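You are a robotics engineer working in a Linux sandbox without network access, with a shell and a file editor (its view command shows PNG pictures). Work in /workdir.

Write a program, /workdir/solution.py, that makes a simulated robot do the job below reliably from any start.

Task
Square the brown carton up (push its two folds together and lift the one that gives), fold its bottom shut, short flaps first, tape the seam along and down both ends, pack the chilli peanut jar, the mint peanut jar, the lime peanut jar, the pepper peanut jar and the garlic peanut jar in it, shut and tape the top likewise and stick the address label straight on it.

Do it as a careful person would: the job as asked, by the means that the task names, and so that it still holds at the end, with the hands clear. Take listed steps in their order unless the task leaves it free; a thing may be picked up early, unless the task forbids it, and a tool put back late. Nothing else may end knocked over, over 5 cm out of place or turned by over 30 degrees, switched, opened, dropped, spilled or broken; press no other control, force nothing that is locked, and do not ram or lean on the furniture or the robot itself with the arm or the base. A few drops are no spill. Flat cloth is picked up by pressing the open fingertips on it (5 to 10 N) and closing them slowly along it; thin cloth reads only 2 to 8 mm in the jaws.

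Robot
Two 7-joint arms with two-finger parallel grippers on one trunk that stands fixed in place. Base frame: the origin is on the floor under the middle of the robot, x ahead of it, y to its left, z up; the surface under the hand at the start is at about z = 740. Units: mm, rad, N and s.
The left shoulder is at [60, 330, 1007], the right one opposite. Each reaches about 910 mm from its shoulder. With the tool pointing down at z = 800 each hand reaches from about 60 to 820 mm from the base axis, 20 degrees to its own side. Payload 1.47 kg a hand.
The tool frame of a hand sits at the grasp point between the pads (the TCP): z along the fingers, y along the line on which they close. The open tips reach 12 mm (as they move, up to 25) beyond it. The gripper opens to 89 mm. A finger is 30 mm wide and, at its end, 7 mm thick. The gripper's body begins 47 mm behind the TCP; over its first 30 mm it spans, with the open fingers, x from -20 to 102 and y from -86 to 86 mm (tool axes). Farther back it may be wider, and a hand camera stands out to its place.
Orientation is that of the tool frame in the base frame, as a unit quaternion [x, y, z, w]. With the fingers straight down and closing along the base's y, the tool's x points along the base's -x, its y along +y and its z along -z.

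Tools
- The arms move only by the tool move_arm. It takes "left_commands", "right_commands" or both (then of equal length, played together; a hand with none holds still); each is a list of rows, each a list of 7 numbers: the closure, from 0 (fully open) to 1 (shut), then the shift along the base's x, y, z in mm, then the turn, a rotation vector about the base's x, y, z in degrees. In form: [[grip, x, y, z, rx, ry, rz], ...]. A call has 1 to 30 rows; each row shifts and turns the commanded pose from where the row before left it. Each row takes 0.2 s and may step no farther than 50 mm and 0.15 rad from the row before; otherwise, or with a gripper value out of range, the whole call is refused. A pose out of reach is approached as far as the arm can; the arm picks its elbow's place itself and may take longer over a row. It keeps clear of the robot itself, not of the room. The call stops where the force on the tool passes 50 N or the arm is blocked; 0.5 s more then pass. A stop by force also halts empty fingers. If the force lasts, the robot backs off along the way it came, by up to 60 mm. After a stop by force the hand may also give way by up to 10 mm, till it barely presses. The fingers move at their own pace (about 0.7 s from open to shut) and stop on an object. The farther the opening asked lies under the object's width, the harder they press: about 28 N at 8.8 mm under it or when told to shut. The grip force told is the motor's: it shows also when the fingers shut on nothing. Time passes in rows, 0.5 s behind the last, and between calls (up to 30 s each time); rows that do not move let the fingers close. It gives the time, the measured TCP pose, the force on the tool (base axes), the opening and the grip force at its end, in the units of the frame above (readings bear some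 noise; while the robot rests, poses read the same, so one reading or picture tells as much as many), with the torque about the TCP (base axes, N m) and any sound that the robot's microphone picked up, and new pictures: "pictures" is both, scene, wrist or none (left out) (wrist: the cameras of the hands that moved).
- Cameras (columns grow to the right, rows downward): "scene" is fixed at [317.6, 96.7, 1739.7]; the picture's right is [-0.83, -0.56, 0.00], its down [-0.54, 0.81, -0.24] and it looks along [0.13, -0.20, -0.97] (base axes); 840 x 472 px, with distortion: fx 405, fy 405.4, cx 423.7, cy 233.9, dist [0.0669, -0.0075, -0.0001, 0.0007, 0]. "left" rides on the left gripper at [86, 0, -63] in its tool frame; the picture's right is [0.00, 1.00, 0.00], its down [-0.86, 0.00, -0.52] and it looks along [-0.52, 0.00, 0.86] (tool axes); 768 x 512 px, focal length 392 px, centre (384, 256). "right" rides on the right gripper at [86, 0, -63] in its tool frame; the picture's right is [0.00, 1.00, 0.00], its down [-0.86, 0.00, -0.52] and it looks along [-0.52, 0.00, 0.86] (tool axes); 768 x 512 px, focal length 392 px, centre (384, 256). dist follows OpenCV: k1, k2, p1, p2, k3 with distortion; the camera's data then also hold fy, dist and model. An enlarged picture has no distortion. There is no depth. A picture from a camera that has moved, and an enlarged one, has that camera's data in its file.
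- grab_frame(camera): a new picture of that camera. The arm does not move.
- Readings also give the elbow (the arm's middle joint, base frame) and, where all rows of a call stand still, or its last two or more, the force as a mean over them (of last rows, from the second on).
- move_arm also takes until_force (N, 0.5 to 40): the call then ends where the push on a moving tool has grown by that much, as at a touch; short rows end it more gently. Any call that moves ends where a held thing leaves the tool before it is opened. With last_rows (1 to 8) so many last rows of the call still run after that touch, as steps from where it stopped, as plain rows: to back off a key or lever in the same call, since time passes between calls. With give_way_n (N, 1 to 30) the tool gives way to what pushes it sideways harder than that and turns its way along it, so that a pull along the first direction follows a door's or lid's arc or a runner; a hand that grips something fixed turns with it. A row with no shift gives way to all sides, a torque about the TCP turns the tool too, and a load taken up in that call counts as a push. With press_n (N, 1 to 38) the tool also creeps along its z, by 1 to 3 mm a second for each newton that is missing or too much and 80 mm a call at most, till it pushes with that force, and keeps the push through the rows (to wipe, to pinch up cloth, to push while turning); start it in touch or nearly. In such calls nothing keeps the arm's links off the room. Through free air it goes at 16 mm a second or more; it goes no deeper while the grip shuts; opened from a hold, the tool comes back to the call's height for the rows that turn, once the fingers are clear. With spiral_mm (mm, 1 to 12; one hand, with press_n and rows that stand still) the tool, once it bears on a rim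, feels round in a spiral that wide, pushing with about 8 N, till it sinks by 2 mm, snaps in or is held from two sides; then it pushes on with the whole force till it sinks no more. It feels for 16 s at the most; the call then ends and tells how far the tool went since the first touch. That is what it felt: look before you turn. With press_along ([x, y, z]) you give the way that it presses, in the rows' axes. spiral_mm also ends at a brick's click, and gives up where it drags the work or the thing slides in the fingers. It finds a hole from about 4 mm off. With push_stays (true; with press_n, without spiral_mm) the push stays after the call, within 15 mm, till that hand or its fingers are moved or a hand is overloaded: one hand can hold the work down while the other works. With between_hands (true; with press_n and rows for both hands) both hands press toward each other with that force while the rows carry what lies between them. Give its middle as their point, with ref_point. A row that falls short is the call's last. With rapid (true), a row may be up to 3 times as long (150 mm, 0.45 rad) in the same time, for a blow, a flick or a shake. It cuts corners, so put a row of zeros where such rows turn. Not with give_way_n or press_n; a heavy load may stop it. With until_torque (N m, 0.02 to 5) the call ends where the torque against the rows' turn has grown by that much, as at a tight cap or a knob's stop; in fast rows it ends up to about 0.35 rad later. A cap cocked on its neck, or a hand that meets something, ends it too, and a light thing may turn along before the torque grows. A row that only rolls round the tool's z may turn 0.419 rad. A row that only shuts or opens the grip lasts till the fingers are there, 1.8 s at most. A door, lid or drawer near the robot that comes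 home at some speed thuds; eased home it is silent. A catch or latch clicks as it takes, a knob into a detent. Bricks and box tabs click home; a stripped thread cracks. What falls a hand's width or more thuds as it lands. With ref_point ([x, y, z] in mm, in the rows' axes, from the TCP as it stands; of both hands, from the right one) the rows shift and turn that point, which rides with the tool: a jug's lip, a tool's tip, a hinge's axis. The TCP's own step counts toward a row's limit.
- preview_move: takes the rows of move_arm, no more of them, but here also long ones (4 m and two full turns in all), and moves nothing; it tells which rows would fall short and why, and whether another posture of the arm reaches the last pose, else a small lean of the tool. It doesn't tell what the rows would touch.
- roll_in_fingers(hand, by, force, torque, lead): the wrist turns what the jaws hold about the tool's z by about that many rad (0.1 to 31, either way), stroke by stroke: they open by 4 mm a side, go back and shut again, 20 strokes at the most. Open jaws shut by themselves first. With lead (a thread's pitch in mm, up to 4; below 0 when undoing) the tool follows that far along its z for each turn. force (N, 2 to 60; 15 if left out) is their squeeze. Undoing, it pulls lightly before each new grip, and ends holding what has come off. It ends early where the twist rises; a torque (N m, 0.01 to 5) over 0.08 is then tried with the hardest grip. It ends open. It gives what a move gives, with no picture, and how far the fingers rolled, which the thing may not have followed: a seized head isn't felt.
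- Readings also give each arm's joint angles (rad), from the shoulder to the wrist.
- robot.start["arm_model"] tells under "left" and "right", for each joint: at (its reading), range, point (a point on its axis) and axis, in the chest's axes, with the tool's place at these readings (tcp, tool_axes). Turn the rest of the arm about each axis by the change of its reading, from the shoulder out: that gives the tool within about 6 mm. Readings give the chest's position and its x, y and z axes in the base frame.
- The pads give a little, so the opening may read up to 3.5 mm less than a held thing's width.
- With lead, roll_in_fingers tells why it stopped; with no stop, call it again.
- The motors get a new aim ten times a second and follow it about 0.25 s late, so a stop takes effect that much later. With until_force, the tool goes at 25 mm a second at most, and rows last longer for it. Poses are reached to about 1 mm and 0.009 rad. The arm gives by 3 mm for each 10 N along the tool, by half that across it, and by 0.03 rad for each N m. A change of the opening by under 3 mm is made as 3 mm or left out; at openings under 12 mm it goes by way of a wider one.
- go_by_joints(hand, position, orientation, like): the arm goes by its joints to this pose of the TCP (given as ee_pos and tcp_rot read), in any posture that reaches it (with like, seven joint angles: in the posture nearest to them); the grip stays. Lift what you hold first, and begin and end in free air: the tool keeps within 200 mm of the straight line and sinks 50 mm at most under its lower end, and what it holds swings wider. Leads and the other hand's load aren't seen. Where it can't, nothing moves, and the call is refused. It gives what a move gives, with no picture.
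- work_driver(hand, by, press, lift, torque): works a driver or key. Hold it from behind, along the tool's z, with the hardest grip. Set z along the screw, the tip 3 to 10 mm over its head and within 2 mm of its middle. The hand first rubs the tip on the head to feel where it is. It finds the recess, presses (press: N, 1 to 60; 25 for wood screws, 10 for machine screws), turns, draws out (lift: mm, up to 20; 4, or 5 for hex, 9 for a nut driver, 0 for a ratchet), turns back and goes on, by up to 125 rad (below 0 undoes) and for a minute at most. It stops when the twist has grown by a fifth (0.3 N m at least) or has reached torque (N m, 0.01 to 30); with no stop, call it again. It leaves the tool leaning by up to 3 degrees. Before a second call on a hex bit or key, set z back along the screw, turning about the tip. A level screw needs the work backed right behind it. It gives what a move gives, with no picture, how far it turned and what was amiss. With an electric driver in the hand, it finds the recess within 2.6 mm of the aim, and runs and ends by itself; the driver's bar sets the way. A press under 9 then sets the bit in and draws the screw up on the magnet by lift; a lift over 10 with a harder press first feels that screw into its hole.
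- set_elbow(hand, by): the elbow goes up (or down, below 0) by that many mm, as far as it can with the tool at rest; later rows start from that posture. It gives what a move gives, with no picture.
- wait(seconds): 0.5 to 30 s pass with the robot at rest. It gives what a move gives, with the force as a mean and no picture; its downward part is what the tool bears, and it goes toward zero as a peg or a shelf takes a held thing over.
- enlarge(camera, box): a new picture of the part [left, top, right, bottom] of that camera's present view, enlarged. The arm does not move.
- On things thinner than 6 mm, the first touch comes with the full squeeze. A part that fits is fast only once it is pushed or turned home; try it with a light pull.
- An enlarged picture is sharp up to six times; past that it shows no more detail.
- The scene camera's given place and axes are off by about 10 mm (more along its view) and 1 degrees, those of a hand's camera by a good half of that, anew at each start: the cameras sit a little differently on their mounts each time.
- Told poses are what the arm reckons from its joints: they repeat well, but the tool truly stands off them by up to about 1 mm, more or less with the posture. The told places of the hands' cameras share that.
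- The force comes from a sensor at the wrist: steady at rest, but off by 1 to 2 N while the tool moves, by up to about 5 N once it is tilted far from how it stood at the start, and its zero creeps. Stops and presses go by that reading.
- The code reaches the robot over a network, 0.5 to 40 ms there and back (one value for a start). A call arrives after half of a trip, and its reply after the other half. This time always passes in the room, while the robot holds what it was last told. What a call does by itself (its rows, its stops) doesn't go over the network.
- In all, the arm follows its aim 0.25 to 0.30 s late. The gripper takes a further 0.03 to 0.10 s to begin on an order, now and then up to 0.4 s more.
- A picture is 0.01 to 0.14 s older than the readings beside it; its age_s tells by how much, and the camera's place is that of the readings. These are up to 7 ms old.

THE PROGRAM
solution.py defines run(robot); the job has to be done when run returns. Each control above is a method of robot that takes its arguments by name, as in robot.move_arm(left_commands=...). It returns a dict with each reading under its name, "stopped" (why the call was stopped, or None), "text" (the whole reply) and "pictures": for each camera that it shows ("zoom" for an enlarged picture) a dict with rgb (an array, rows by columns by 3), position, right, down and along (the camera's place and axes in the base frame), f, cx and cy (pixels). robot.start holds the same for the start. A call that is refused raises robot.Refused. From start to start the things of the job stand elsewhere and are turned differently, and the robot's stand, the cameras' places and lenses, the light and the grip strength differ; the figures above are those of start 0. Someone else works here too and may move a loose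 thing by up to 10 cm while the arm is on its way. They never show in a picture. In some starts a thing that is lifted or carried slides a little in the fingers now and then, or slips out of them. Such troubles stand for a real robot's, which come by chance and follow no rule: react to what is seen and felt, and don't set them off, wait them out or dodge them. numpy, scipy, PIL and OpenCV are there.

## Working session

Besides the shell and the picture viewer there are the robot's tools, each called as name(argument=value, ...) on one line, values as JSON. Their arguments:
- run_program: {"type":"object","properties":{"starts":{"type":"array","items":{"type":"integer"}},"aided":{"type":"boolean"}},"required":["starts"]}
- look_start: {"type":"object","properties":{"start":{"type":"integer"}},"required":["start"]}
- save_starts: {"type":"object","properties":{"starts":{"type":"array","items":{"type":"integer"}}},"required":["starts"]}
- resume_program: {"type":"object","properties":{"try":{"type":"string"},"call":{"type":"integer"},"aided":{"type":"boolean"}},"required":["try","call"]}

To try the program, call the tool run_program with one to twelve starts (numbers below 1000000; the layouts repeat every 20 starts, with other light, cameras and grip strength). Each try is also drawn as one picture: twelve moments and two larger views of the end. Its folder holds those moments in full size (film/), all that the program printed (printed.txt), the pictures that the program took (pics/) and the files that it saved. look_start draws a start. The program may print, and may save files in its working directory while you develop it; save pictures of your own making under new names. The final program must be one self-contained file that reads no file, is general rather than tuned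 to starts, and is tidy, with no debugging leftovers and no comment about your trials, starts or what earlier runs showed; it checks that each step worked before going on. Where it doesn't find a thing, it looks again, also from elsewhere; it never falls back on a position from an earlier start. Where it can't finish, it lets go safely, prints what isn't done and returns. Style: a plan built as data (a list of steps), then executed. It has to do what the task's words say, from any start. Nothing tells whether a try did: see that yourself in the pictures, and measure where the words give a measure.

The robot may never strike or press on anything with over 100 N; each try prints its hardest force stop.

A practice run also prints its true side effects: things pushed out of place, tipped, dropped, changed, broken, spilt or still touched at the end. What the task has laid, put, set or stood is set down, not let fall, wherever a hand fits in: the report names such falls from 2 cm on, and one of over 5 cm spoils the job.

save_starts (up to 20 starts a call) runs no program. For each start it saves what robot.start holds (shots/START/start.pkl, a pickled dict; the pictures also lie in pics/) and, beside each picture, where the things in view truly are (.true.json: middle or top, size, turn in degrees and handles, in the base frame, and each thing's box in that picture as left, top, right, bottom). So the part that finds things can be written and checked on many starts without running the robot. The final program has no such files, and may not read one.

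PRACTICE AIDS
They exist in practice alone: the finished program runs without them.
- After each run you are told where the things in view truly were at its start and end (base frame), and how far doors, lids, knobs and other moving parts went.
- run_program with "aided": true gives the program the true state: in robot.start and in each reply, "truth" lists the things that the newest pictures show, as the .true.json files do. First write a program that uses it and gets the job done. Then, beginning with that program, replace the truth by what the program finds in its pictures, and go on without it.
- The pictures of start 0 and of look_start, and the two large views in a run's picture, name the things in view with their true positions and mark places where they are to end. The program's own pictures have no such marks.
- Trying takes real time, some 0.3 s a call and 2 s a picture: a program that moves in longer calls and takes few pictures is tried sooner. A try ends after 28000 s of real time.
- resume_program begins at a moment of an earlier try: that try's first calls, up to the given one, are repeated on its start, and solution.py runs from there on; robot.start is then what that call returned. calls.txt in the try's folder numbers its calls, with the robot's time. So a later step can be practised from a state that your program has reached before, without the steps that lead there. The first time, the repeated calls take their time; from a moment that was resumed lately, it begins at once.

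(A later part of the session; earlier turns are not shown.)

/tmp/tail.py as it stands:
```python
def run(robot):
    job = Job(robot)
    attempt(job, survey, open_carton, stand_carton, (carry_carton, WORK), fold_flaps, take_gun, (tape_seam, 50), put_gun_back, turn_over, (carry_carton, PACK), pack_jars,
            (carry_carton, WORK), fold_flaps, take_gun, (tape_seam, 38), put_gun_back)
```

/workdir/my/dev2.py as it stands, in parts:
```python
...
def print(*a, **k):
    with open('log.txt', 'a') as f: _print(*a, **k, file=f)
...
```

```bash
cd /workdir; cat my/fake.py my/mk.sh my/res.sh my/true_see.py my/dev2.py; ls runs/071_start33/pics | sed -n '1,200p' | tr '\n' ' '
```

```text
"""dry run: python3 my/fake.py TRY CALL  (kinematics only)"""
import sys,json,pickle,os; sys.path.insert(0,'/workdir/my')
from kin import *
H=('left','right')
def state(tr,call):
    if call==0:
        s=pickle.load(open(f'/workdir/shots/{tr}/start.pkl','rb')); return s
    d=f'/workdir/runs/{tr}'; S=[json.loads(l) for l in open(d+'/states.jsonl')]
    n=len([l for l in open(d+'/calls.txt') if l.strip() and l.split()[0].isdigit()])
    return S[call-(n-len(S))-1]
class Refused(Exception): pass
class Fake:
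    Refused=Refused
    def __init__(s,st,verbose=True):
        s.start=dict(st,text=''); s.q={h:np.array(st[h+'_joint angles']) for h in H}
        s.p={h:(np.array(st[h+'_ee_pos']),Rot.from_quat(st[h+'_tcp_rot']).as_matrix()) for h in H}; s.w={h:st[h+'_grip_width'] for h in H}; s.n=0; s.t=0; s.extra={}; s.trace=[]; s.rec=[]; s.warn=0
    def reply(s,text=''):
        r={'stopped':None,'text':text,'truth':[],'pictures':{'left':0,'right':0},'time':s.t}
        for h in H:
            r[h+'_ee_pos']=list(s.p[h][0]); r[h+'_tcp_rot']=list(Rot.from_matrix(s.p[h][1]).as_quat()); r[h+'_contact_force']=[0,0,0]; r[h+'_wrist_torque']=[0,0,0]; r[h+'_grip_width']=s.w[h]; r[h+'_finger_force']=0; r[h+'_joint angles']=list(s.q[h])
        return r
    def move_arm(s,left_commands=None,right_commands=None,**kw):
        s.n+=1; C={h:c for h,c in zip(H,(left_commands,right_commands)) if c}; W={}
        def note(k,v,info=''):
            if k not in W or v<W[k][0]: W[k]=(round(float(v),2),info)
        for i in range(len(list(C.values())[0])):
            s.t+=0.2
            for h,c in C.items():
                row=c[i]; p,R=s.p[h]; p=p+np.array(row[1:4]); R=Rot.from_rotvec(np.radians(row[4:7])).as_matrix()@R; s.p[h]=(p,R); s.w[h]=89*(1-row[0])
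                q,e=ik(h,p,R,s.q[h])
                if e>1: note(h+' UNREACHABLE',-e,f'row {i} {np.round(p)} q{np.round(q,2)}')
                if np.abs(q-s.q[h]).max()>0.6: note(h+' jump',-np.abs(q-s.q[h]).max(),f'row {i}')
                s.q[h]=q
                if q[3]<0.75: note(h+' stretched',q[3],f'row {i} {np.round(p)}')
                m=np.minimum(q-LO,HI-q)
                if m.min()<0.1: note(h+' limit',m.min(),f'j{m.argmin()+1} row {i}')
                for k,(d,l) in clear(h,q,s.w[h],extra=s.extra).items():
                    if d<(12 if l<8 else 1) and not (k=='table' and l==8): note(f'{h} {k}',d,f'link {l} row {i}')
                d=self_clear(h,q,s.w[h])
                if d<15: note(h+' self',d,f'row {i}')
            s.rec.append((s.n,{h:s.p[h]+(s.w[h],) for h in H}))
            d=pair_clear(s.q['left'],s.q['right'],s.w['left'],s.w['right'])
            if d[0]<(25 if min(d[1:])>=7 else 55): note('pair',d[0],f'links {d[1:]} row {i}')
        s.t+=0.5; s.trace.append({h:s.q[h].copy() for h in H})
        W={k:v for k,v in W.items() if not (k=='right gun')}; s.warn+=bool(W)
        if W and s.warn<=120: sys.stdout.write(f'call {s.n}: '+'; '.join(f'{k} {v[0]} {v[1]}' for k,v in W.items())+'\n')
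        return s.reply()
    def go_by_joints(s,hand,position,orientation,like=None):
        s.n+=1; h=hand; p=np.array(position); R=Rot.from_quat(orientation).as_matrix()
        q,e=ik(h,p,R,like if like is not None else s.q[h],it=150); W=[]
        if e>1: W.append(f'UNREACHABLE {e:.0f}')
        if like is not None and np.abs(q-like).max()>0.7: W.append(f'far from like {np.round(q,2).tolist()}')
        q0=s.q[h]; p0=s.p[h][0]; worst={}
        for t in np.linspace(0,1,15):
            s.q[h]=q0+(q-q0)*t; a=fk(h,s.q[h])[0]
            v={k:d for k,(d,l) in clear(h,s.q[h],s.w[h],extra=s.extra).items()}; v['self']=self_clear(h,s.q[h],s.w[h])-10; v['pair']=pair_clear(s.q['left'],s.q['right'],s.w['left'],s.w['right'])[0]-35
            v['line']=200-np.linalg.norm(a-(p0+(p-p0)*np.clip((a-p0)@(p-p0)/max(1,(p-p0)@(p-p0)),0,1))); v['sink']=a[2]-min(p0[2],p[2])+35
            for k,d in v.items(): worst[k]=min(worst.get(k,1e9),d)
        W+=[f'{k} {d:.0f}' for k,d in worst.items() if d<20]
        s.p[h]=(p,R); s.t+=3; s.rec.append((s.n,{h:s.p[h]+(s.w[h],) for h in H})); s.trace.append({h:s.q[h].copy() for h in H})
        if W: sys.stdout.write(f'call {s.n} swing {h}: '+'; '.join(W)+'\n')
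        return s.reply()
    def __getattr__(s,name):
        def f(**kw): s.n+=1; s.trace.append({h:s.q[h].copy() for h in H}); return s.reply()
        return f
if __name__=='__main__':
    os.makedirs('/tmp/dry',exist_ok=True); src=open('/workdir/solution.py').read(); os.chdir('/tmp/dry'); open('log.txt','w'); g={'DRY':True,'TRY':sys.argv[1]}; exec(src,g)
    f=Fake(state(sys.argv[1],int(sys.argv[2]))); g['FAKE']=f; g['run'](f); pickle.dump(f.rec,open('/tmp/dry/rows.pkl','wb')); print(*[l for l in open('log.txt') if l.startswith(('FAIL',))],sep='',end=''); print('dry ok',f.n,'calls',round(f.t),'s',{h:np.round(f.q[h],2) for h in H})
    if len(sys.argv)>3:
        ims=[view([caps(h,f.trace[int(k)-1][h],f.w[h]) for h in H],list(WORLD.values())[:5]+g.get('BOXES',[]),0.33) for k in sys.argv[3:]]
        cv2.imwrite('/workdir/my/a.png',np.vstack(ims))
#!/bin/bash
# usage: my/mk.sh TRY CALL [calls to draw] < tail.py
cd /workdir; cat my/p0_core.py my/p1_*.py my/p2_*.py my/p3_*.py my/dev2.py my/true_see.py - > solution.py; python3 my/fake.py "$@"
#!/bin/bash
# usage: my/res.sh RUN JOBN FIRST LAST [CALL] : builds solution.py that resumes from the dumped state, at PLAN[FIRST..LAST]
cd /workdir; d=$(ls -d runs/$1* | head -1); n=${5:-$2}
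printf 'def run(robot):\n    resume(robot, %s, %s, %s)\n' "$(cat $d/job_$2.txt)" $3 $4 | my/mk.sh $(basename $d) $n
import pickle
_Job = Job; _loc = {Shape: Shape.locate, Disc: Disc.locate}
LOG = None
def true_frame(name, guess):
    T = LOG.truth
    if DRY and not T:
        for c in ('scene', 'left', 'right'): T.update({t['name']: t for t in json.load(open(f'/workdir/shots/{TRY if TRY.isdigit() else TRY.split("start")[1]}/pics/000_{c}.true.json'))['things']})
    z = guess.origin[2]
    if name == 'flat carton': t = T['brown carton']; return Frame((*t['centre'][:2], z), t['yaw'] + 90)
    if name == 'tape gun':
        if DRY and 'red tape gun' not in T: return Frame((411, -552, 769), 0)
        t = T['red tape gun']; return Frame(t['handles'][0], t['yaw'])
    if name == 'address label': t = T[name]; return Frame((*t['centre'][:2], z), guess.yaw + wrap(t['yaw'] + 90 - guess.yaw, 180))
    if name.endswith('jar'): t = T[name.replace('jar', 'peanut jar')]; return Frame(V(*t['centre']) - (0, 0, 38), guess.yaw)
    if name == 'carton' and not DRY:
        a, b = T['brown carton'], T['brown carton back wall']
        return Frame((*(V(*a['centre']) + b['centre'])[:2] / 2, z), guess.yaw + wrap(a['yaw'] - guess.yaw, 90))
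def locate(shape, views, guess, reach, swing):
    try: true = true_frame(shape.name, guess)
    except KeyError: true = None
    if DRY: return (true if true and LOG.n < 9 else guess), 1
    t = _time.time(); frame, fit = _loc[type(shape)](shape, views, guess, reach, swing)
    print(f'[{LOG.n}] see {shape.name} {frame.origin} {frame.yaw:.1f} fit {fit:.2f} moved {np.linalg.norm(frame.origin - guess.origin):.0f}',
          f'err {true.local(frame.origin)} {frame.yaw - true.yaw:.1f}' if true else '', f'{_time.time() - t:.1f}s')
    pickle.dump(dict(views=[(cv2.imencode('.png', v.rgb)[1], v.f, v.middle, v.place, v.axes) for v in views], shape=tuple(shape), guess=(guess.origin, guess.yaw), reach=reach, swing=swing,
                     found=(frame.origin, frame.yaw), true=true and (true.origin, true.yaw)), open(f'see_{LOG.n:03d}_{shape.name.split()[0]}.pkl', 'wb'))
    return frame, fit
Shape.locate = Disc.locate = locate
if DRY:
    calibrate = lambda *a: np.zeros(6)
    find_seam = find_long_edges = lambda view, carton: carton
    class View:
        def __init__(s, *a): s.place = V(0, 0, 2000)
class Job(_Job):
    def __init__(s, robot, state=None):
        global LOG
        LOG = Log(robot); _Job.__init__(s, LOG)
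        for h in HANDS:
            if s.arms.aim[h].opening < 30: s.arms.aim[h] = s.arms.aim[h].opened(0)
        if state:
            F = lambda v: Frame(v[1], v[2]) if isinstance(v, tuple) and v[0] == 'F' else {k: F(x) for k, x in v.items()} if isinstance(v, dict) else V(*v) if isinstance(v, list) else v
            for k, v in state.items():
                if k == 'aim': s.arms.aim = {h: Pose(V(*p), np.array(R), o) for h, (p, R, o) in v.items()}
                elif k in ('zero', 'holds'): setattr(s.arms, k, F(v))
                else: setattr(s, k, F(v))
def dump(job):
    F = lambda v: ('F', v.origin.tolist(), float(v.yaw)) if isinstance(v, Frame) else {k: F(x) for k, x in v.items()} if isinstance(v, dict) else v.tolist() if isinstance(v, (np.ndarray, np.floating)) else v
    d = {k: F(v) for k, v in vars(job).items() if k not in ('robot', 'arms')}
    d.update(zero=F(job.arms.zero), holds=job.arms.holds, aim={h: (p.p.tolist(), p.R.tolist(), float(p.opening)) for h, p in job.arms.aim.items()})
    open(f'job_{LOG.n}.txt', 'w').write(repr(d))
def attempt(job, *steps):
    try:
        for f in steps:
            f, *a = f if isinstance(f, tuple) else (f,)
            f(job, *a); print('==', f.__name__, job.robot.n, 't', round(job.arms.reply['time'])); joints(job.arms); dump(job)
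    except (Failed, job.robot.Refused) as e:
        print('FAILED', e); show(job.arms); joints(job.arms); peek(job.arms)
def camera_at(target, distance, yaw, pitch, opening=0):
    R = rz(yaw) @ ry(31.15 - pitch) @ DOWN
    return Pose(V(*target) - R @ V(-0.517, 0, 0.856) * distance - R @ V(86, 0, -63), R, opening)
_perform = perform
def perform(job, step):
    try: _perform(job, step)
    except Exception as e:
        print('FAILED', step.goal, '|', e); show(job.arms); joints(job.arms)
        if not DRY:
            for c in ('left', 'right', 'scene'): job.robot.grab_frame(camera=c)
            job.robot.carton()
        raise
    print('==', PLAN.index(step), step.goal, job.robot.n, 't', round(job.arms.reply['time']), *[np.round(job.arms.reply[h + '_joint angles'], 2).tolist() for h in HANDS]); dump(job)
def resume(robot, state, first, last=99):
    job = Job(robot, state=state)
    try:
        for step in PLAN[first:last + 1]: perform(job, step)
    except (Failed, robot.Refused): pass
import json, time as _time
np.set_printoptions(precision=1, suppress=True, linewidth=200)
KNOWN = ('time:', 'left_', 'right_', 'chest', 'left joints allow', 'right joints allow')
class Log:
    def __init__(s, robot):
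        s._r = robot; s.n = 0; s.start = robot.start; s.Refused = robot.Refused; s.truth = {}
        s._take(robot.start)
        if 'arm_model' not in s.start: s.start = dict(s.start, arm_model=ARM_MODEL)
    def _take(s, r):
        s.seen = []
        for t in r.get('truth', []) or []:
            s.truth[t['name']] = t; s.seen.append(t['name'])
    def __getattr__(s, name):
        f = getattr(s._r, name)
        def call(**kw):
            r = f(**kw); s.n += 1; s._take(r)
            with open('states.jsonl', 'a') as fh: fh.write(json.dumps({'n': s.n, 'call': name, **{k: v for k, v in r.items() if k not in ('pictures', 'text')}}) + '\n')
            extra = [l for l in r['text'].split('\n') if l and not l.startswith(KNOWN) and 'so far' not in l]
            if extra and name not in ('enlarge','grab_frame'): print(f'   [{s.n} {name}]', ' | '.join(extra).replace('; the commanded pose is now the measured one','').replace('the force on the tool changed by as much as was asked','touch').split('; the commanded')[0][:300])
            return r
        return call
    def carton(s):
        T = s.truth; c = T.get('brown carton') if 'brown carton' in s.seen else None
        o = f"   [{s.n}] carton {c['centre']} yaw {c['yaw']} tilt {c['tilt']} " if c else f'   [{s.n}] '
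        c = T.get('brown carton inside') if 'brown carton inside' in s.seen else None
        if c: o += f"in {c['top']} "
        for n in sorted(s.seen, key=lambda n: n.split()[::-1]):
            t = T[n]
            if 'now' in t:
                w = n.split()[2:]
                o += ' ' + w[0][0].upper() + {'wall': 'w', 'top': 't', 'bottom': 'b'}[w[1]] + f"={t['now']:.0f}"
        print(o.replace('.0',''))
_print = print
def print(*a, **k):
    with open('log.txt', 'a') as f: _print(*a, **k, file=f)
DRY = 'DRY' in globals()
def show(arms, tag='', hs=HANDS, K=None):
    R = np.eye(3) if K is None else K.R
    print(f'[{arms.robot.n}]', tag, *[f"{h[0]} p{arms.place(h) if K is None else K.local(arms.place(h))} F{arms.force(h)@R} w{arms.opening(h)}" for h in hs])
def peek(arms, cam='scene'):
    arms.robot.grab_frame(camera=cam); arms.robot.carton()
def joints(arms):
    print('   q', *[np.round(arms.reply[h + '_joint angles'], 2).tolist() for h in HANDS])
ARM_MODEL = {'left': {'at': [0.4105, -0.53023, 0.03246, 2.07851, 0.01588, 1.59296, -2.70317], 'range': [[-3.05433, 3.05433], [-2.02458, 2.05949], [-3.05433, 3.05433], [-0.05236, 3.15905], [-3.05433, 3.05433], [-1.65806, 3.10669], [-3.05433, 3.05433]], 'point': [[60.0, 330.0, 0.0], [60.0, 330.0, 0.0], [-75.9, 389.1, 252.8], [-35.0, 369.5, 279.3], [272.8, 223.6, 364.4], [272.8, 223.6, 364.4], [341.6, 191.3, 267.4]], 'axis': [[0.0, 0.0, -1.0], [0.3991, 0.9169, 0.0], [0.4637, -0.2018, -0.8627], [0.4246, 0.9052, 0.0164], [-0.905, 0.4249, -0.0223], [0.425, 0.9052, 0.0007], [-0.0004, -0.0005, 1.0]], 'slides': [False, False, False, False, False, False, False], 'tcp': [341.7, 191.4, 117.6], 'tool_axes': [[-1.0, 0.0004, -0.0004], [0.0004, 1.0, 0.0005], [0.0004, 0.0005, -1.0]]}, 'right': {'at': [0.78959, -0.27681, -0.13142, 2.03802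, -0.03613, 1.37864, -2.47139], 'range': [[-3.05433, 3.05433], [-2.02458, 2.05949], [-3.05433, 3.05433], [-0.05236, 3.15905], [-3.05433, 3.05433], [-1.65806, 3.10669], [-3.05433, 3.05433]], 'point': [[60.0, -330.0, 0.0], [60.0, -330.0, 0.0], [3.6, -386.9, 281.8], [43.7, -356.2, 296.1], [320.6, -140.4, 306.6], [320.6, -140.4, 306.6], [380.1, -93.2, 209.6]], 'axis': [[0.0, 0.0, 1.0], [-0.7101, 0.7041, 0.0], [-0.1925, -0.1941, 0.9619], [-0.6151, 0.7876, 0.0358], [0.7693, 0.6096, -0.1912], [-0.621, 0.7838, 0.0004], [-0.0004, 0.0002, -1.0]], 'slides': [False, False, False, False, False, False, False], 'tcp': [380.1, -93.2, 59.8], 'tool_axes': [[-1.0, 0.0003, 0.0004], [0.0003, 1.0, 0.0002], [-0.0004, 0.0002, -1.0]]}}
def snap(job, tag, K):
    if DRY: return
    job.robot.grab_frame(camera='right'); show(job.arms, tag, K=K); t = job.robot.truth['address label']; print('    ', K.local(t['centre']), round(t['yaw'] - K.yaw + 90, 1), {k: v for k, v in t.items() if k not in ('name','centre','size','yaw','box')})
000_left.json 000_left.png 000_right.json 000_right.png 000_scene.json 000_scene.png 003_left.json 003_left.png 003_right.json 003_right.png 004_left.json 004_left.png 004_right.json 004_right.png 006_left.json 006_left.png 006_right.json 006_right.png 007_left.json 007_left.png 007_right.json 007_right.png 008_left.json 008_left.png 008_right.json 008_right.png 017_left.json 017_left.png 018_right.json 018_right.png 075_left.json 075_left.png 076_right.json 076_right.png 084_left.json 084_left.png 085_right.json 085_right.png 110_right.json 110_right.png 119_left.json 119_left.png 123_left.json 123_left.png 126_left.json 126_left.png 164_left.json 164_left.png 172_right.json 172_right.png 179_left.json 179_left.png 180_right.json 180_right.png 183_left.json 183_left.png 184_right.json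 184_right.png 203_left.json 203_left.png 204_right.json 204_right.png 220_left.json 220_left.png 221_right.json 221_right.png 228_left.json 228_left.png 229_right.json 229_right.png 235_left.json 235_left.png 242_left.json 242_left.png 250_left.json 250_left.png 254_left.json 254_left.png 263_left.json 263_left.png 270_left.json 270_left.png 277_left.json 277_left.png 282_left.json 282_left.png 291_left.json 291_left.png 296_left.json 296_left.png 305_left.json 305_left.png 307_left.json 307_left.png 309_left.json 309_left.png 311_left.json 311_left.png 312_left.json 312_left.png 313_right.json 313_right.png 314_scene.json 314_scene.png 
```

```bash
cd /workdir; python3 - <<'E'
import json
for d,lo,hi in (('061_start16',35,40),('071_start33',219,226),('071_start33',259,275)):
    print(d)
    for l in open(f'runs/{d}/states.jsonl'):
        s=json.loads(l)
        if lo<=s['n']<=hi:
            print(s['n'],s['call'],round(s['time'],1),s['left_ee_pos'],s['left_grip_width'],[(t['name'][:5],t['centre'],t.get('tilt'),t.get('yaw')) for t in s.get('truth') or [] if 'lime' in t['name'] or 'mint' in t['name']])
E
ls runs/061_start16/ runs/061_start16/pics; cat runs/071_start33/pics/314_scene.json
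```

```text
061_start16
35 move_arm 419.6 [465.3, 162.8, 813.6] 51.4 [('mint ', [435.0, -139.0, 785.0], 1, -146.0), ('lime ', [464.0, 165.0, 788.0], 0, -81.0)]
36 move_arm 421.1 [465.6, 163.3, 833.9] 51.4 [('mint ', [435.0, -139.0, 785.0], 1, -146.0), ('lime ', [464.0, 166.0, 808.0], 0, -81.0)]
37 move_arm 423.4 [460.2, 137.5, 1018.2] 0.0 [('mint ', [435.0, -139.0, 785.0], 1, -146.0), ('lime ', [400.0, 114.0, 776.0], 90, -49.0)]
runs/061_start16/:
calls.txt
film.png
log.txt
printed.txt
see_005_chilli.pkl
see_016_chilli.pkl
see_019_mint.pkl
see_030_mint.pkl
see_033_lime.pkl
solution.py
states.jsonl
{"position": [21.2, -6.6, 2045.5], "right": [-0.1777, -0.9841, 0.0], "down": [-0.9143, 0.1651, -0.3698], "along": [0.3639, -0.0657, -0.9291], "f": 627.8, "cx": 423.7, "cy": 233.9, "fy": 628.3, "dist": [0.0669, -0.0075, -0.0001, 0.0007, 0], "model": "radial", "age_s": 0.066}Traceback (most recent call last):
  File "<stdin>", line 7, in <module>
KeyError: 'time'
ls: cannot access 'runs/061_start16/pics': No such file or directory
```

View /workdir/runs/071_start33/pics/314_scene.png

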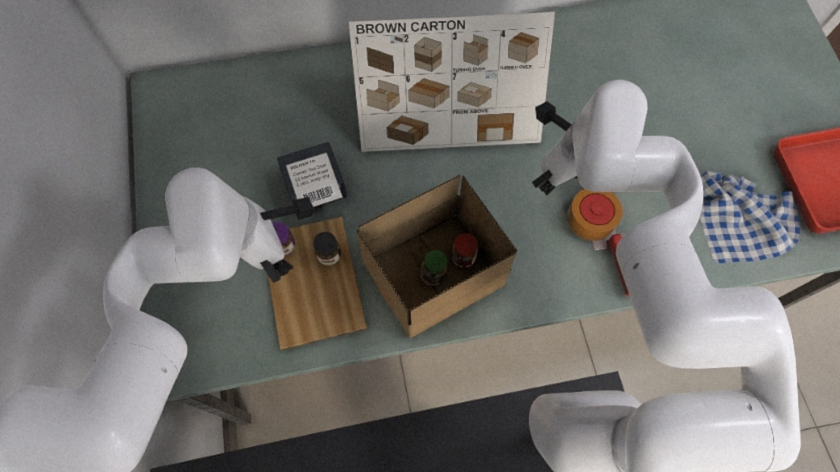

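```bash
cd /workdir; python3 - <<'E'
import json
for d,lo,hi in (('061_start16',37,40),('071_start33',218,226),('071_start33',258,275)):
    print(d)
    for l in open(f'runs/{d}/states.jsonl'):
        s=json.loads(l)
        if lo<=s['n']<=hi:
            print(s['n'],s['call'],s.get('time'),s.get('left_ee_pos'),s.get('left_grip_width'),[(t['name'][:5],t['centre'],t.get('tilt'),t.get('yaw')) for t in s.get('truth') or [] if 'lime' in t['name'] or 'mint' in t['name']])
E
cat runs/061_start16/printed.txt | tail -30; ls runs/061_start16/../ | wc -l; du -sh runs
```

```text
061_start16
37 move_arm 423.4 [460.2, 137.5, 1018.2] 0.0 [('mint ', [435.0, -139.0, 785.0], 1, -146.0), ('lime ', [400.0, 114.0, 776.0], 90, -49.0)]
38 grab_frame None None None [('mint ', [435.0, -139.0, 785.0], 1, -146.0), ('lime ', [400.0, 114.0, 776.0], 90, -49.0)]
071_start33
218 move_arm 417.4 [428.6, 69.2, 797.8] 52.1 [('mint ', [428.0, 70.0, 788.0], 0, -87.0), ('lime ', [469.0, 164.0, 788.0], 0, -78.0)]
219 move_arm 419.0 [428.5, 69.3, 818.2] 52.1 [('mint ', [427.0, 70.0, 808.0], 0, -87.0), ('lime ', [469.0, 164.0, 788.0], 0, -78.0)]
220 move_arm 421.0 [428.2, 69.6, 1019.1] 52.1 [('mint ', [427.0, 70.0, 1009.0], 0, -87.0), ('lime ', [469.0, 164.0, 788.0], 0, -78.0)]
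221 go_by_joints 422.1 [434.1, 21.5, 1023.5] 0.0 [('mint ', [426.0, 63.0, 788.0], 0, -91.0), ('lime ', [469.0, 164.0, 788.0], 0, -78.0)]
222 go_by_joints 423.0 [429.2, 68.7, 1018.1] 0.0 [('mint ', [426.0, 63.0, 788.0], 0, -91.0), ('lime ', [469.0, 164.0, 788.0], 0, -78.0)]
223 move_arm 424.8 [429.2, 69.7, 888.5] 69.5 [('mint ', [426.0, 63.0, 788.0], 0, -91.0), ('lime ', [469.0, 164.0, 788.0], 0, -78.0)]
224 wait 425.8 [429.2, 69.7, 888.7] 69.5 [('mint ', [426.0, 63.0, 788.0], 0, -91.0), ('lime ', [469.0, 164.0, 788.0], 0, -78.0)]
225 grab_frame None None None [('mint ', [426.0, 63.0, 788.0], 0, -91.0), ('lime ', [469.0, 164.0, 788.0], 0, -78.0)]
226 move_arm 428.3 [426.8, 62.1, 797.7] 69.5 [('mint ', [426.0, 63.0, 788.0], 0, -91.0), ('lime ', [469.0, 164.0, 788.0], 0, -78.0)]
071_start33
258 move_arm 478.8 [397.0, 148.6, 797.9] 52.1 [('mint ', [436.0, -139.0, 783.0], 6, -133.0), ('lime ', [397.0, 150.0, 788.0], 1, -78.0)]
259 move_arm 480.4 [397.3, 148.8, 818.3] 52.1 [('mint ', [436.0, -139.0, 783.0], 6, -133.0), ('lime ', [397.0, 150.0, 809.0], 1, -78.0)]
260 move_arm 482.3 [397.7, 148.4, 1018.6] 8.7 [('mint ', [436.0, -139.0, 783.0], 6, -133.0), ('lime ', [464.0, 202.0, 776.0], 90, -52.0)]
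261 go_by_joints 483.1 [397.8, 148.5, 1018.4] 0.0 [('mint ', [436.0, -139.0, 783.0], 6, -133.0), ('lime ', [396.0, 314.0, 766.0], 90, -62.0)]
262 move_arm 484.9 [398.2, 149.4, 887.6] 70.5 [('mint ', [436.0, -139.0, 783.0], 6, -133.0), ('lime ', [310.0, 470.0, 766.0], 90, -96.0)]
263 wait 485.9 [398.1, 149.2, 887.5] 70.5 [('mint ', [436.0, -139.0, 783.0], 6, -133.0), ('lime ', [310.0, 470.0, 766.0], 90, -96.0)]
264 grab_frame None None None [('mint ', [436.0, -139.0, 783.0], 6, -133.0), ('lime ', [310.0, 470.0, 766.0], 90, -96.0)]
265 move_arm 487.4 [398.0, 149.4, 958.1] 70.5 [('mint ', [436.0, -139.0, 783.0], 6, -133.0), ('lime ', [310.0, 470.0, 766.0], 90, -96.0)]
266 grab_frame None None None [('mint ', [436.0, -139.0, 783.0], 6, -133.0), ('lime ', [310.0, 470.0, 766.0], 90, -96.0)]
267 move_arm 488.7 [347.8, 148.9, 1007.2] 70.5 [('mint ', [436.0, -139.0, 783.0], 6, -133.0), ('lime ', [310.0, 470.0, 766.0], 90, -96.0)]
268 grab_frame None None None [('mint ', [436.0, -139.0, 783.0], 6, -133.0), ('lime ', [310.0, 470.0, 766.0], 90, -96.0)]
269 move_arm 490.2 [448.5, 149.1, 1007.5] 70.5 [('mint ', [436.0, -139.0, 783.0], 6, -133.0), ('lime ', [310.0, 470.0, 766.0], 90, -96.0)]
270 grab_frame None None None [('mint ', [436.0, -139.0, 783.0], 6, -133.0), ('lime ', [310.0, 470.0, 766.0], 90, -96.0)]
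271 grab_frame None None None [('mint ', [436.0, -139.0, 783.0], 6, -133.0), ('lime ', [310.0, 470.0, 766.0], 90, -96.0)]
272 grab_frame None None None [('mint ', [436.0, -139.0, 783.0], 6, -133.0), ('lime ', [310.0, 470.0, 766.0], 90, -96.0)]
273 grab_frame None None None [('mint ', [436.0, -139.0, 783.0], 6, -133.0), ('lime ', [310.0, 470.0, 766.0], 90, -96.0)]
274 move_arm 491.4 [448.2, 149.1, 1007.5] 82.5 [('mint ', [436.0, -139.0, 783.0], 6, -133.0), ('lime ', [310.0, 470.0, 766.0], 90, -96.0)]
275 move_arm 492.3 [448.2, 149.1, 1007.5] 82.5 [('mint ', [436.0, -139.0, 783.0], 6, -133.0), ('lime ', [310.0, 470.0, 766.0], 90, -96.0)]
87
874M	runs
```

View /workdir/runs/061_start16/film.png

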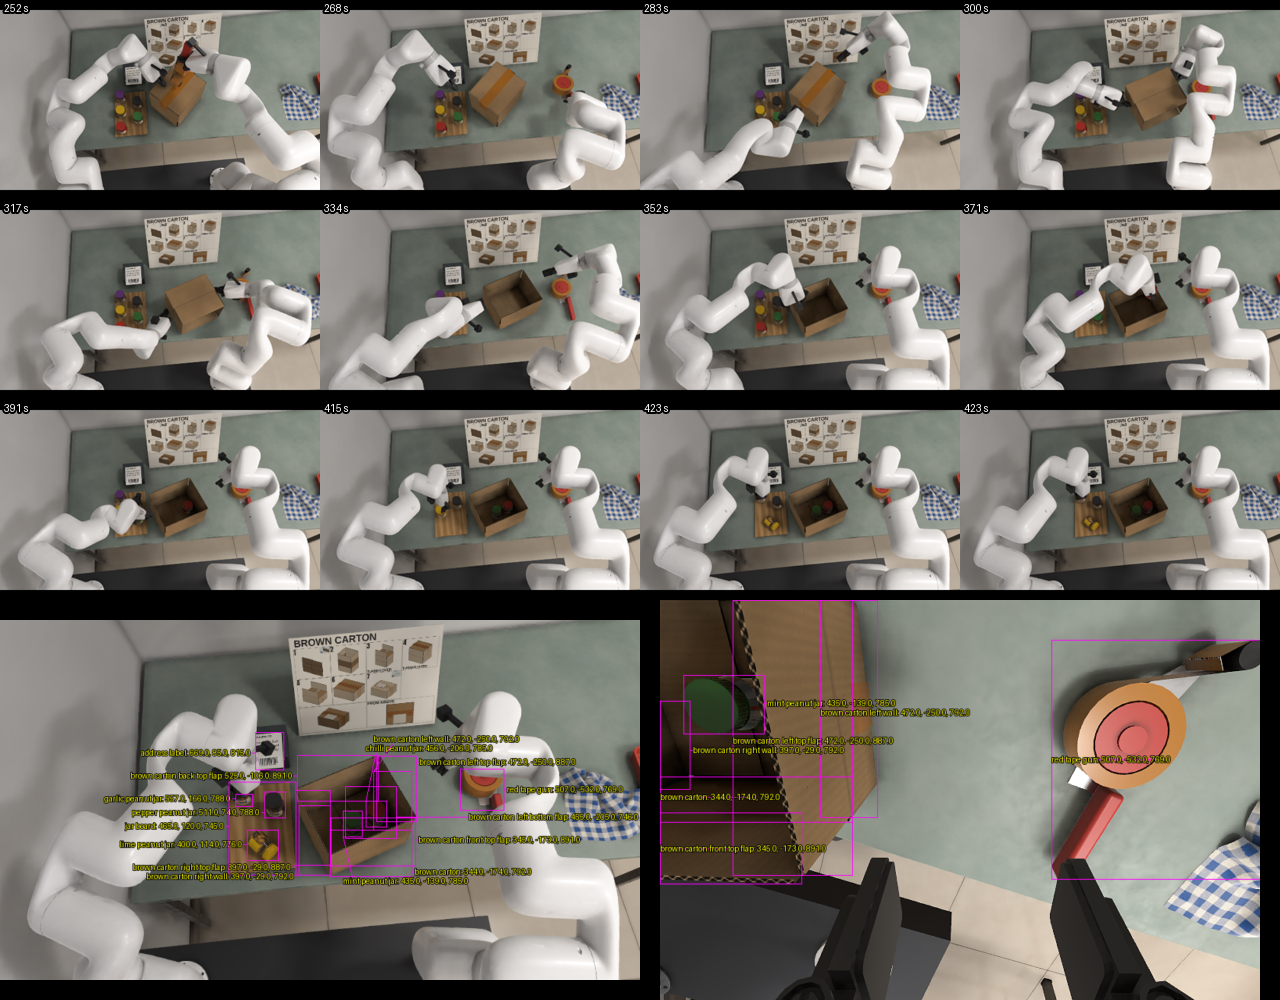

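```bash
cd /workdir; python3 - <<'E'
import json,numpy as np
for s in (30,32,33,35,37,38):
    L=[l for l in open(f'runs/071_start{s}/log.txt') if l.startswith('==')]
    a=int(L[1].split(' t ')[0].split()[-1]); print(s,[l for l in open(f'runs/071_start{s}/log.txt') if 'see flat' in l][-1][:60])
    for l in open(f'runs/071_start{s}/states.jsonl'):
        r=json.loads(l)
        if a<=r['n']<=a+12 and r['call']=='move_arm': print('  ',r['n'],np.round(r['left_joint angles'],2).tolist(),r['left_elbow'],np.round(r['right_joint angles'],2).tolist(),r['right_elbow'])
E
```

```text
30 [14] see flat carton [ 477.5 -145.5  740. ] 25.2 fit 0.78 mo
   41 [0.62, 0.18, 0.19, 1.71, -0.04, 1.29, 1.26] [137.9, 263.0, 1286.0] [-0.1, 0.07, 0.18, 1.9, 0.51, 1.41, 1.07] [133.0, -327.9, 1295.9]
   42 [1.5, 0.65, -0.65, 2.47, 0.05, -0.93, 1.19] [106.2, 122.1, 1215.1] [-0.1, 0.07, 0.18, 1.9, 0.52, 1.41, 1.07] [133.0, -327.9, 1295.9]
   44 [1.5, 0.66, -0.65, 2.42, 0.06, -0.89, 1.19] [106.9, 120.0, 1213.1] [-0.1, 0.07, 0.18, 1.9, 0.52, 1.41, 1.07] [133.0, -327.9, 1295.9]
   45 [1.5, 0.65, -0.65, 2.43, 0.06, -0.88, 1.18] [106.1, 121.0, 1214.1] [-0.61, 0.61, 0.23, 1.78, 0.85, 1.44, -1.63] [239.1, -440.0, 1218.1]
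   47 [1.5, 0.65, -0.65, 2.42, 0.06, -0.88, 1.18] [106.1, 121.0, 1214.1] [-0.6, 0.57, 0.24, 1.85, 0.88, 1.4, -1.65] [233.0, -434.1, 1225.1]
   48 [1.5, 0.65, -0.65, 2.42, 0.06, -0.88, 1.18] [106.1, 121.0, 1214.1] [-0.6, 0.57, 0.24, 1.85, 0.88, 1.4, -1.65] [232.9, -434.1, 1226.0]
   49 [-0.62, 0.67, 1.33, 2.33, -0.23, -0.06, 0.74] [244.9, 400.0, 1230.0] [-0.55, 0.29, 0.19, 1.94, 0.81, 1.49, -0.92] [178.0, -391.0, 1273.0]
   53 [-0.62, 0.67, 1.33, 2.33, -0.23, -0.06, 0.74] [244.9, 400.0, 1230.0] [-0.55, 0.29, 0.18, 1.94, 0.81, 1.49, -0.92] [178.0, -391.9, 1272.9]
32 [14] see flat carton [ 494.4 -115.5  740. ] -1.6 fit 0.83 mo
   42 [0.47, 0.26, 0.21, 1.6, -0.09, 1.31, 0.67] [166.9, 262.8, 1277.0] [-0.1, -0.12, 0.24, 2.15, 0.65, 1.11, 1.43] [77.1, -319.0, 1304.0]
   43 [0.34, 0.31, 0.27, 2.24, 2.23, 0.6, -1.91] [184.0, 271.0, 1271.0] [-0.1, -0.12, 0.24, 2.15, 0.65, 1.11, 1.43] [77.1, -319.0, 1304.0]
   45 [0.37, 0.33, 0.28, 2.21, 2.26, 0.58, -1.92] [187.0, 265.8, 1267.9] [-0.1, -0.12, 0.24, 2.15, 0.65, 1.11, 1.43] [77.1, -319.0, 1304.0]
   46 [0.37, 0.33, 0.28, 2.21, 2.26, 0.58, -1.92] [187.0, 265.8, 1267.9] [-0.16, 0.18, -0.32, 2.45, 1.35, 1.24, -1.81] [155.9, -361.9, 1286.9]
   48 [0.36, 0.33, 0.28, 2.21, 2.26, 0.58, -1.92] [188.0, 266.0, 1267.9] [-0.13, 0.15, -0.3, 2.48, 1.38, 1.2, -1.8] [150.1, -358.0, 1288.9]
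   49 [0.37, 0.33, 0.28, 2.21, 2.26, 0.58, -1.92] [188.1, 264.9, 1268.0] [-0.13, 0.15, -0.3, 2.48, 1.38, 1.2, -1.8] [150.0, -356.9, 1289.9]
   50 [0.37, 0.33, 0.28, 2.2, 2.26, 0.58, -1.92] [188.1, 264.9, 1268.0] [-0.13, 0.14, -0.3, 2.48, 1.38, 1.2, -1.8] [148.9, -357.1, 1289.9]
   51 [0.22, 0.96, 0.2, 1.03, 0.88, 1.76, 0.44] [321.0, 261.9, 1134.0] [-0.15, 0.27, -0.27, 2.08, 0.93, 1.72, 0.01] [182.9, -363.2, 1276.1]
   52 [0.22, 1.03, 0.19, 1.04, 0.86, 1.71, 0.37] [328.1, 259.0, 1114.0] [-0.16, 0.37, -0.26, 2.09, 0.95, 1.67, -0.08] [210.0, -366.8, 1260.9]
   53 [0.19, 1.03, 0.19, 1.03, 0.85, 1.75, 0.35] [330.9, 267.8, 1115.0] [-0.19, 0.38, -0.28, 2.08, 0.91, 1.7, -0.11] [210.0, -373.9, 1260.0]
   54 [0.08, 0.23, 0.23, 1.68, 0.97, 1.27, -0.43] [176.0, 308.1, 1280.1] [-0.21, -0.47, -0.28, 2.38, 0.87, 1.35, -0.5] [-28.1, -325.9, 1291.1]
33 [14] see flat carton [ 463.  -135.8  740. ] -12.7 fit 0.78 m
   42 [0.52, 0.29, 0.21, 1.56, -0.09, 1.32, 0.52] [169.9, 255.0, 1272.8] [0.0, -0.34, 0.13, 2.38, 0.69, 1.0, 1.56] [11.9, -323.8, 1301.0]
   43 [0.3, 0.34, 0.33, 2.21, 1.97, 0.67, -1.8] [193.9, 271.9, 1265.9] [0.0, -0.34, 0.13, 2.38, 0.69, 1.0, 1.56] [11.0, -323.9, 1301.1]
   45 [0.32, 0.35, 0.34, 2.19, 2.0, 0.65, -1.81] [194.9, 267.0, 1264.9] [0.0, -0.34, 0.13, 2.38, 0.69, 1.0, 1.56] [11.8, -324.0, 1301.0]
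   46 [0.32, 0.35, 0.34, 2.19, 2.0, 0.65, -1.81] [195.0, 268.1, 1265.0] [0.83, -0.78, -1.47, 2.84, 0.78, 0.5, -1.48] [-38.0, -513.9, 1219.9]
   48 [0.32, 0.35, 0.34, 2.19, 2.0, 0.64, -1.81] [194.9, 267.1, 1265.0] [0.87, -0.81, -1.44, 2.86, 0.84, 0.42, -1.49] [-34.2, -522.1, 1213.9]
   49 [0.32, 0.35, 0.34, 2.19, 2.0, 0.64, -1.81] [194.9, 267.1, 1265.0] [0.87, -0.81, -1.44, 2.86, 0.84, 0.42, -1.49] [-33.1, -522.1, 1214.1]
   50 [0.32, 0.35, 0.34, 2.19, 2.01, 0.64, -1.81] [194.9, 267.1, 1265.0] [0.87, -0.81, -1.44, 2.86, 0.84, 0.41, -1.49] [-33.0, -523.1, 1214.0]
   51 [0.22, 0.96, 0.2, 1.03, 0.87, 1.75, 0.44] [319.9, 262.0, 1133.9] [0.52, 0.48, -1.05, 2.04, 1.11, 1.97, -0.12] [221.0, -291.0, 1253.9]
   52 [0.22, 1.03, 0.2, 1.03, 0.86, 1.72, 0.38] [329.1, 258.9, 1113.1] [0.47, 0.6, -0.99, 2.05, 1.16, 1.96, -0.22] [249.1, -284.1, 1232.2]
   53 [0.19, 1.03, 0.2, 1.03, 0.84, 1.75, 0.36] [331.1, 267.8, 1113.9] [0.41, 0.62, -0.99, 2.04, 1.11, 1.99, -0.26] [255.1, -294.0, 1229.0]
   54 [0.08, 0.23, 0.23, 1.69, 0.97, 1.28, -0.43] [175.0, 309.1, 1281.0] [0.44, -0.68, -0.76, 2.41, 0.56, 1.11, -0.25] [-65.1, -429.0, 1259.1]
35 [14] see flat carton [ 475.8 -122.2  740. ] -1.1 fit 0.80 mo
   42 [0.52, 0.22, 0.19, 1.66, -0.07, 1.29, 0.7] [154.0, 264.9, 1281.9] [-0.12, -0.19, 0.24, 2.22, 0.68, 1.12, 1.4] [57.1, -317.1, 1303.8]
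   43 [0.48, 0.27, 0.17, 2.28, 2.31, 0.62, -1.93] [170.0, 263.1, 1276.1] [-0.12, -0.18, 0.24, 2.22, 0.68, 1.12, 1.4] [57.1, -317.1, 1303.8]
   45 [0.5, 0.29, 0.18, 2.25, 2.35, 0.59, -1.95] [173.0, 257.2, 1272.9] [-0.12, -0.18, 0.24, 2.22, 0.68, 1.12, 1.4] [58.1, -317.2, 1304.0]
   46 [0.5, 0.29, 0.18, 2.25, 2.35, 0.59, -1.95] [173.0, 257.2, 1272.9] [-0.14, 0.15, -0.39, 2.48, 1.31, 1.27, -1.83] [149.1, -361.9, 1288.9]
   48 [0.5, 0.29, 0.18, 2.25, 2.35, 0.59, -1.95] [173.0, 257.2, 1272.9] [-0.11, 0.12, -0.36, 2.51, 1.34, 1.23, -1.82] [142.1, -358.2, 1291.9]
   49 [0.5, 0.3, 0.18, 2.24, 2.35, 0.58, -1.95] [172.9, 256.9, 1272.0] [-0.11, 0.12, -0.36, 2.51, 1.34, 1.23, -1.82] [142.1, -358.2, 1291.9]
   50 [0.5, 0.3, 0.18, 2.24, 2.35, 0.58, -1.95] [172.9, 256.9, 1272.0] [-0.11, 0.12, -0.36, 2.51, 1.34, 1.22, -1.82] [142.1, -358.2, 1291.9]
   51 [0.26, 0.95, 0.12, 1.03, 0.93, 1.78, 0.42] [318.1, 255.0, 1135.0] [-0.12, 0.27, -0.3, 2.08, 0.94, 1.73, 0.01] [185.1, -361.1, 1276.1]
   52 [0.26, 1.02, 0.12, 1.04, 0.91, 1.74, 0.36] [326.0, 250.9, 1116.0] [-0.13, 0.38, -0.29, 2.08, 0.96, 1.68, -0.08] [213.0, -364.9, 1260.1]
   53 [0.23, 1.02, 0.11, 1.03, 0.9, 1.78, 0.34] [328.9, 261.0, 1115.0] [-0.17, 0.39, -0.31, 2.07, 0.92, 1.71, -0.11] [214.0, -372.0, 1258.9]
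   54 [0.21, 0.22, 0.08, 1.68, 1.0, 1.3, -0.44] [173.0, 300.9, 1281.0] [-0.18, -0.46, -0.31, 2.37, 0.86, 1.35, -0.49] [-28.0, -330.0, 1292.1]
37 [14] see flat carton [ 474.9 -121.6  740. ] -1.0 fit 0.73 mo
   42 [0.51, 0.22, 0.2, 1.66, -0.07, 1.29, 0.7] [154.1, 266.0, 1282.1] [-0.12, -0.19, 0.24, 2.22, 0.68, 1.12, 1.4] [55.9, -317.1, 1304.0]
   43 [0.48, 0.27, 0.18, 2.29, 2.31, 0.62, -1.93] [169.2, 263.0, 1276.1] [-0.12, -0.19, 0.24, 2.22, 0.68, 1.12, 1.4] [55.9, -317.1, 1304.0]
   45 [0.5, 0.29, 0.18, 2.25, 2.35, 0.59, -1.94] [172.0, 257.8, 1272.9] [-0.12, -0.19, 0.24, 2.22, 0.68, 1.12, 1.4] [57.0, -317.0, 1304.0]
   46 [0.5, 0.29, 0.18, 2.25, 2.35, 0.59, -1.94] [172.0, 257.8, 1272.9] [-0.14, 0.15, -0.38, 2.48, 1.3, 1.27, -1.82] [148.9, -362.0, 1289.1]
   48 [0.5, 0.29, 0.18, 2.25, 2.35, 0.58, -1.94] [172.8, 258.0, 1273.0] [-0.11, 0.12, -0.36, 2.51, 1.34, 1.23, -1.83] [142.1, -357.9, 1292.0]
   49 [0.26, 0.96, 0.12, 1.02, 0.93, 1.78, 0.43] [319.0, 255.0, 1134.0] [-0.13, 0.28, -0.3, 2.07, 0.94, 1.74, 0.0] [185.9, -361.9, 1274.8]
   50 [0.26, 1.02, 0.12, 1.03, 0.92, 1.74, 0.36] [325.9, 252.0, 1116.0] [-0.14, 0.38, -0.29, 2.08, 0.96, 1.68, -0.09] [213.0, -366.0, 1260.0]
   51 [0.23, 1.02, 0.12, 1.03, 0.9, 1.77, 0.35] [329.0, 261.1, 1114.9] [-0.17, 0.39, -0.31, 2.07, 0.92, 1.71, -0.12] [213.0, -373.1, 1259.0]
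   52 [0.21, 0.22, 0.09, 1.69, 1.0, 1.29, -0.44] [173.0, 302.1, 1281.0] [-0.18, -0.47, -0.3, 2.38, 0.86, 1.34, -0.5] [-28.9, -329.9, 1291.1]
38 [14] see flat carton [ 476.6 -122.9  740. ] 0.4 fit 0.75 mov
   42 [0.52, 0.22, 0.19, 1.66, -0.07, 1.29, 0.73] [153.1, 265.1, 1282.0] [-0.14, -0.17, 0.25, 2.2, 0.67, 1.13, 1.38] [63.0, -316.8, 1304.2]
   43 [0.5, 0.27, 0.17, 2.28, 2.37, 0.61, -1.96] [168.1, 260.9, 1276.0] [-0.14, -0.17, 0.25, 2.2, 0.67, 1.13, 1.38] [63.0, -316.8, 1304.2]
   45 [0.52, 0.29, 0.17, 2.26, 2.39, 0.58, -1.97] [170.9, 257.0, 1273.0] [-0.14, -0.17, 0.25, 2.2, 0.67, 1.13, 1.38] [63.0, -316.8, 1304.2]
   46 [0.52, 0.29, 0.18, 2.25, 2.39, 0.58, -1.97] [170.9, 257.0, 1273.0] [-0.2, 0.18, -0.32, 2.44, 1.28, 1.28, -1.82] [157.0, -366.0, 1285.9]
   48 [0.52, 0.29, 0.17, 2.25, 2.4, 0.58, -1.97] [171.0, 255.9, 1273.0] [-0.17, 0.14, -0.29, 2.48, 1.32, 1.23, -1.82] [148.1, -361.0, 1290.0]
   49 [0.52, 0.29, 0.17, 2.25, 2.4, 0.58, -1.97] [171.0, 255.9, 1273.0] [-0.18, 0.15, -0.3, 2.48, 1.32, 1.24, -1.82] [149.0, -361.1, 1288.9]
   50 [0.26, 0.96, 0.11, 1.02, 0.93, 1.78, 0.42] [318.1, 255.0, 1133.9] [-0.17, 0.27, -0.25, 2.08, 0.93, 1.72, 0.01] [184.0, -365.2, 1275.0]
   51 [0.26, 1.02, 0.11, 1.03, 0.92, 1.74, 0.36] [325.8, 251.1, 1115.0] [-0.18, 0.38, -0.24, 2.09, 0.95, 1.66, -0.09] [211.1, -370.1, 1260.1]
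   52 [0.23, 1.02, 0.11, 1.03, 0.9, 1.78, 0.34] [328.9, 261.2, 1115.0] [-0.21, 0.39, -0.26, 2.07, 0.91, 1.7, -0.11] [210.8, -375.9, 1258.9]
   53 [0.22, 0.22, 0.08, 1.69, 1.0, 1.3, -0.44] [173.0, 300.9, 1280.8] [-0.23, -0.45, -0.27, 2.37, 0.88, 1.36, -0.51] [-24.0, -325.0, 1292.0]
```

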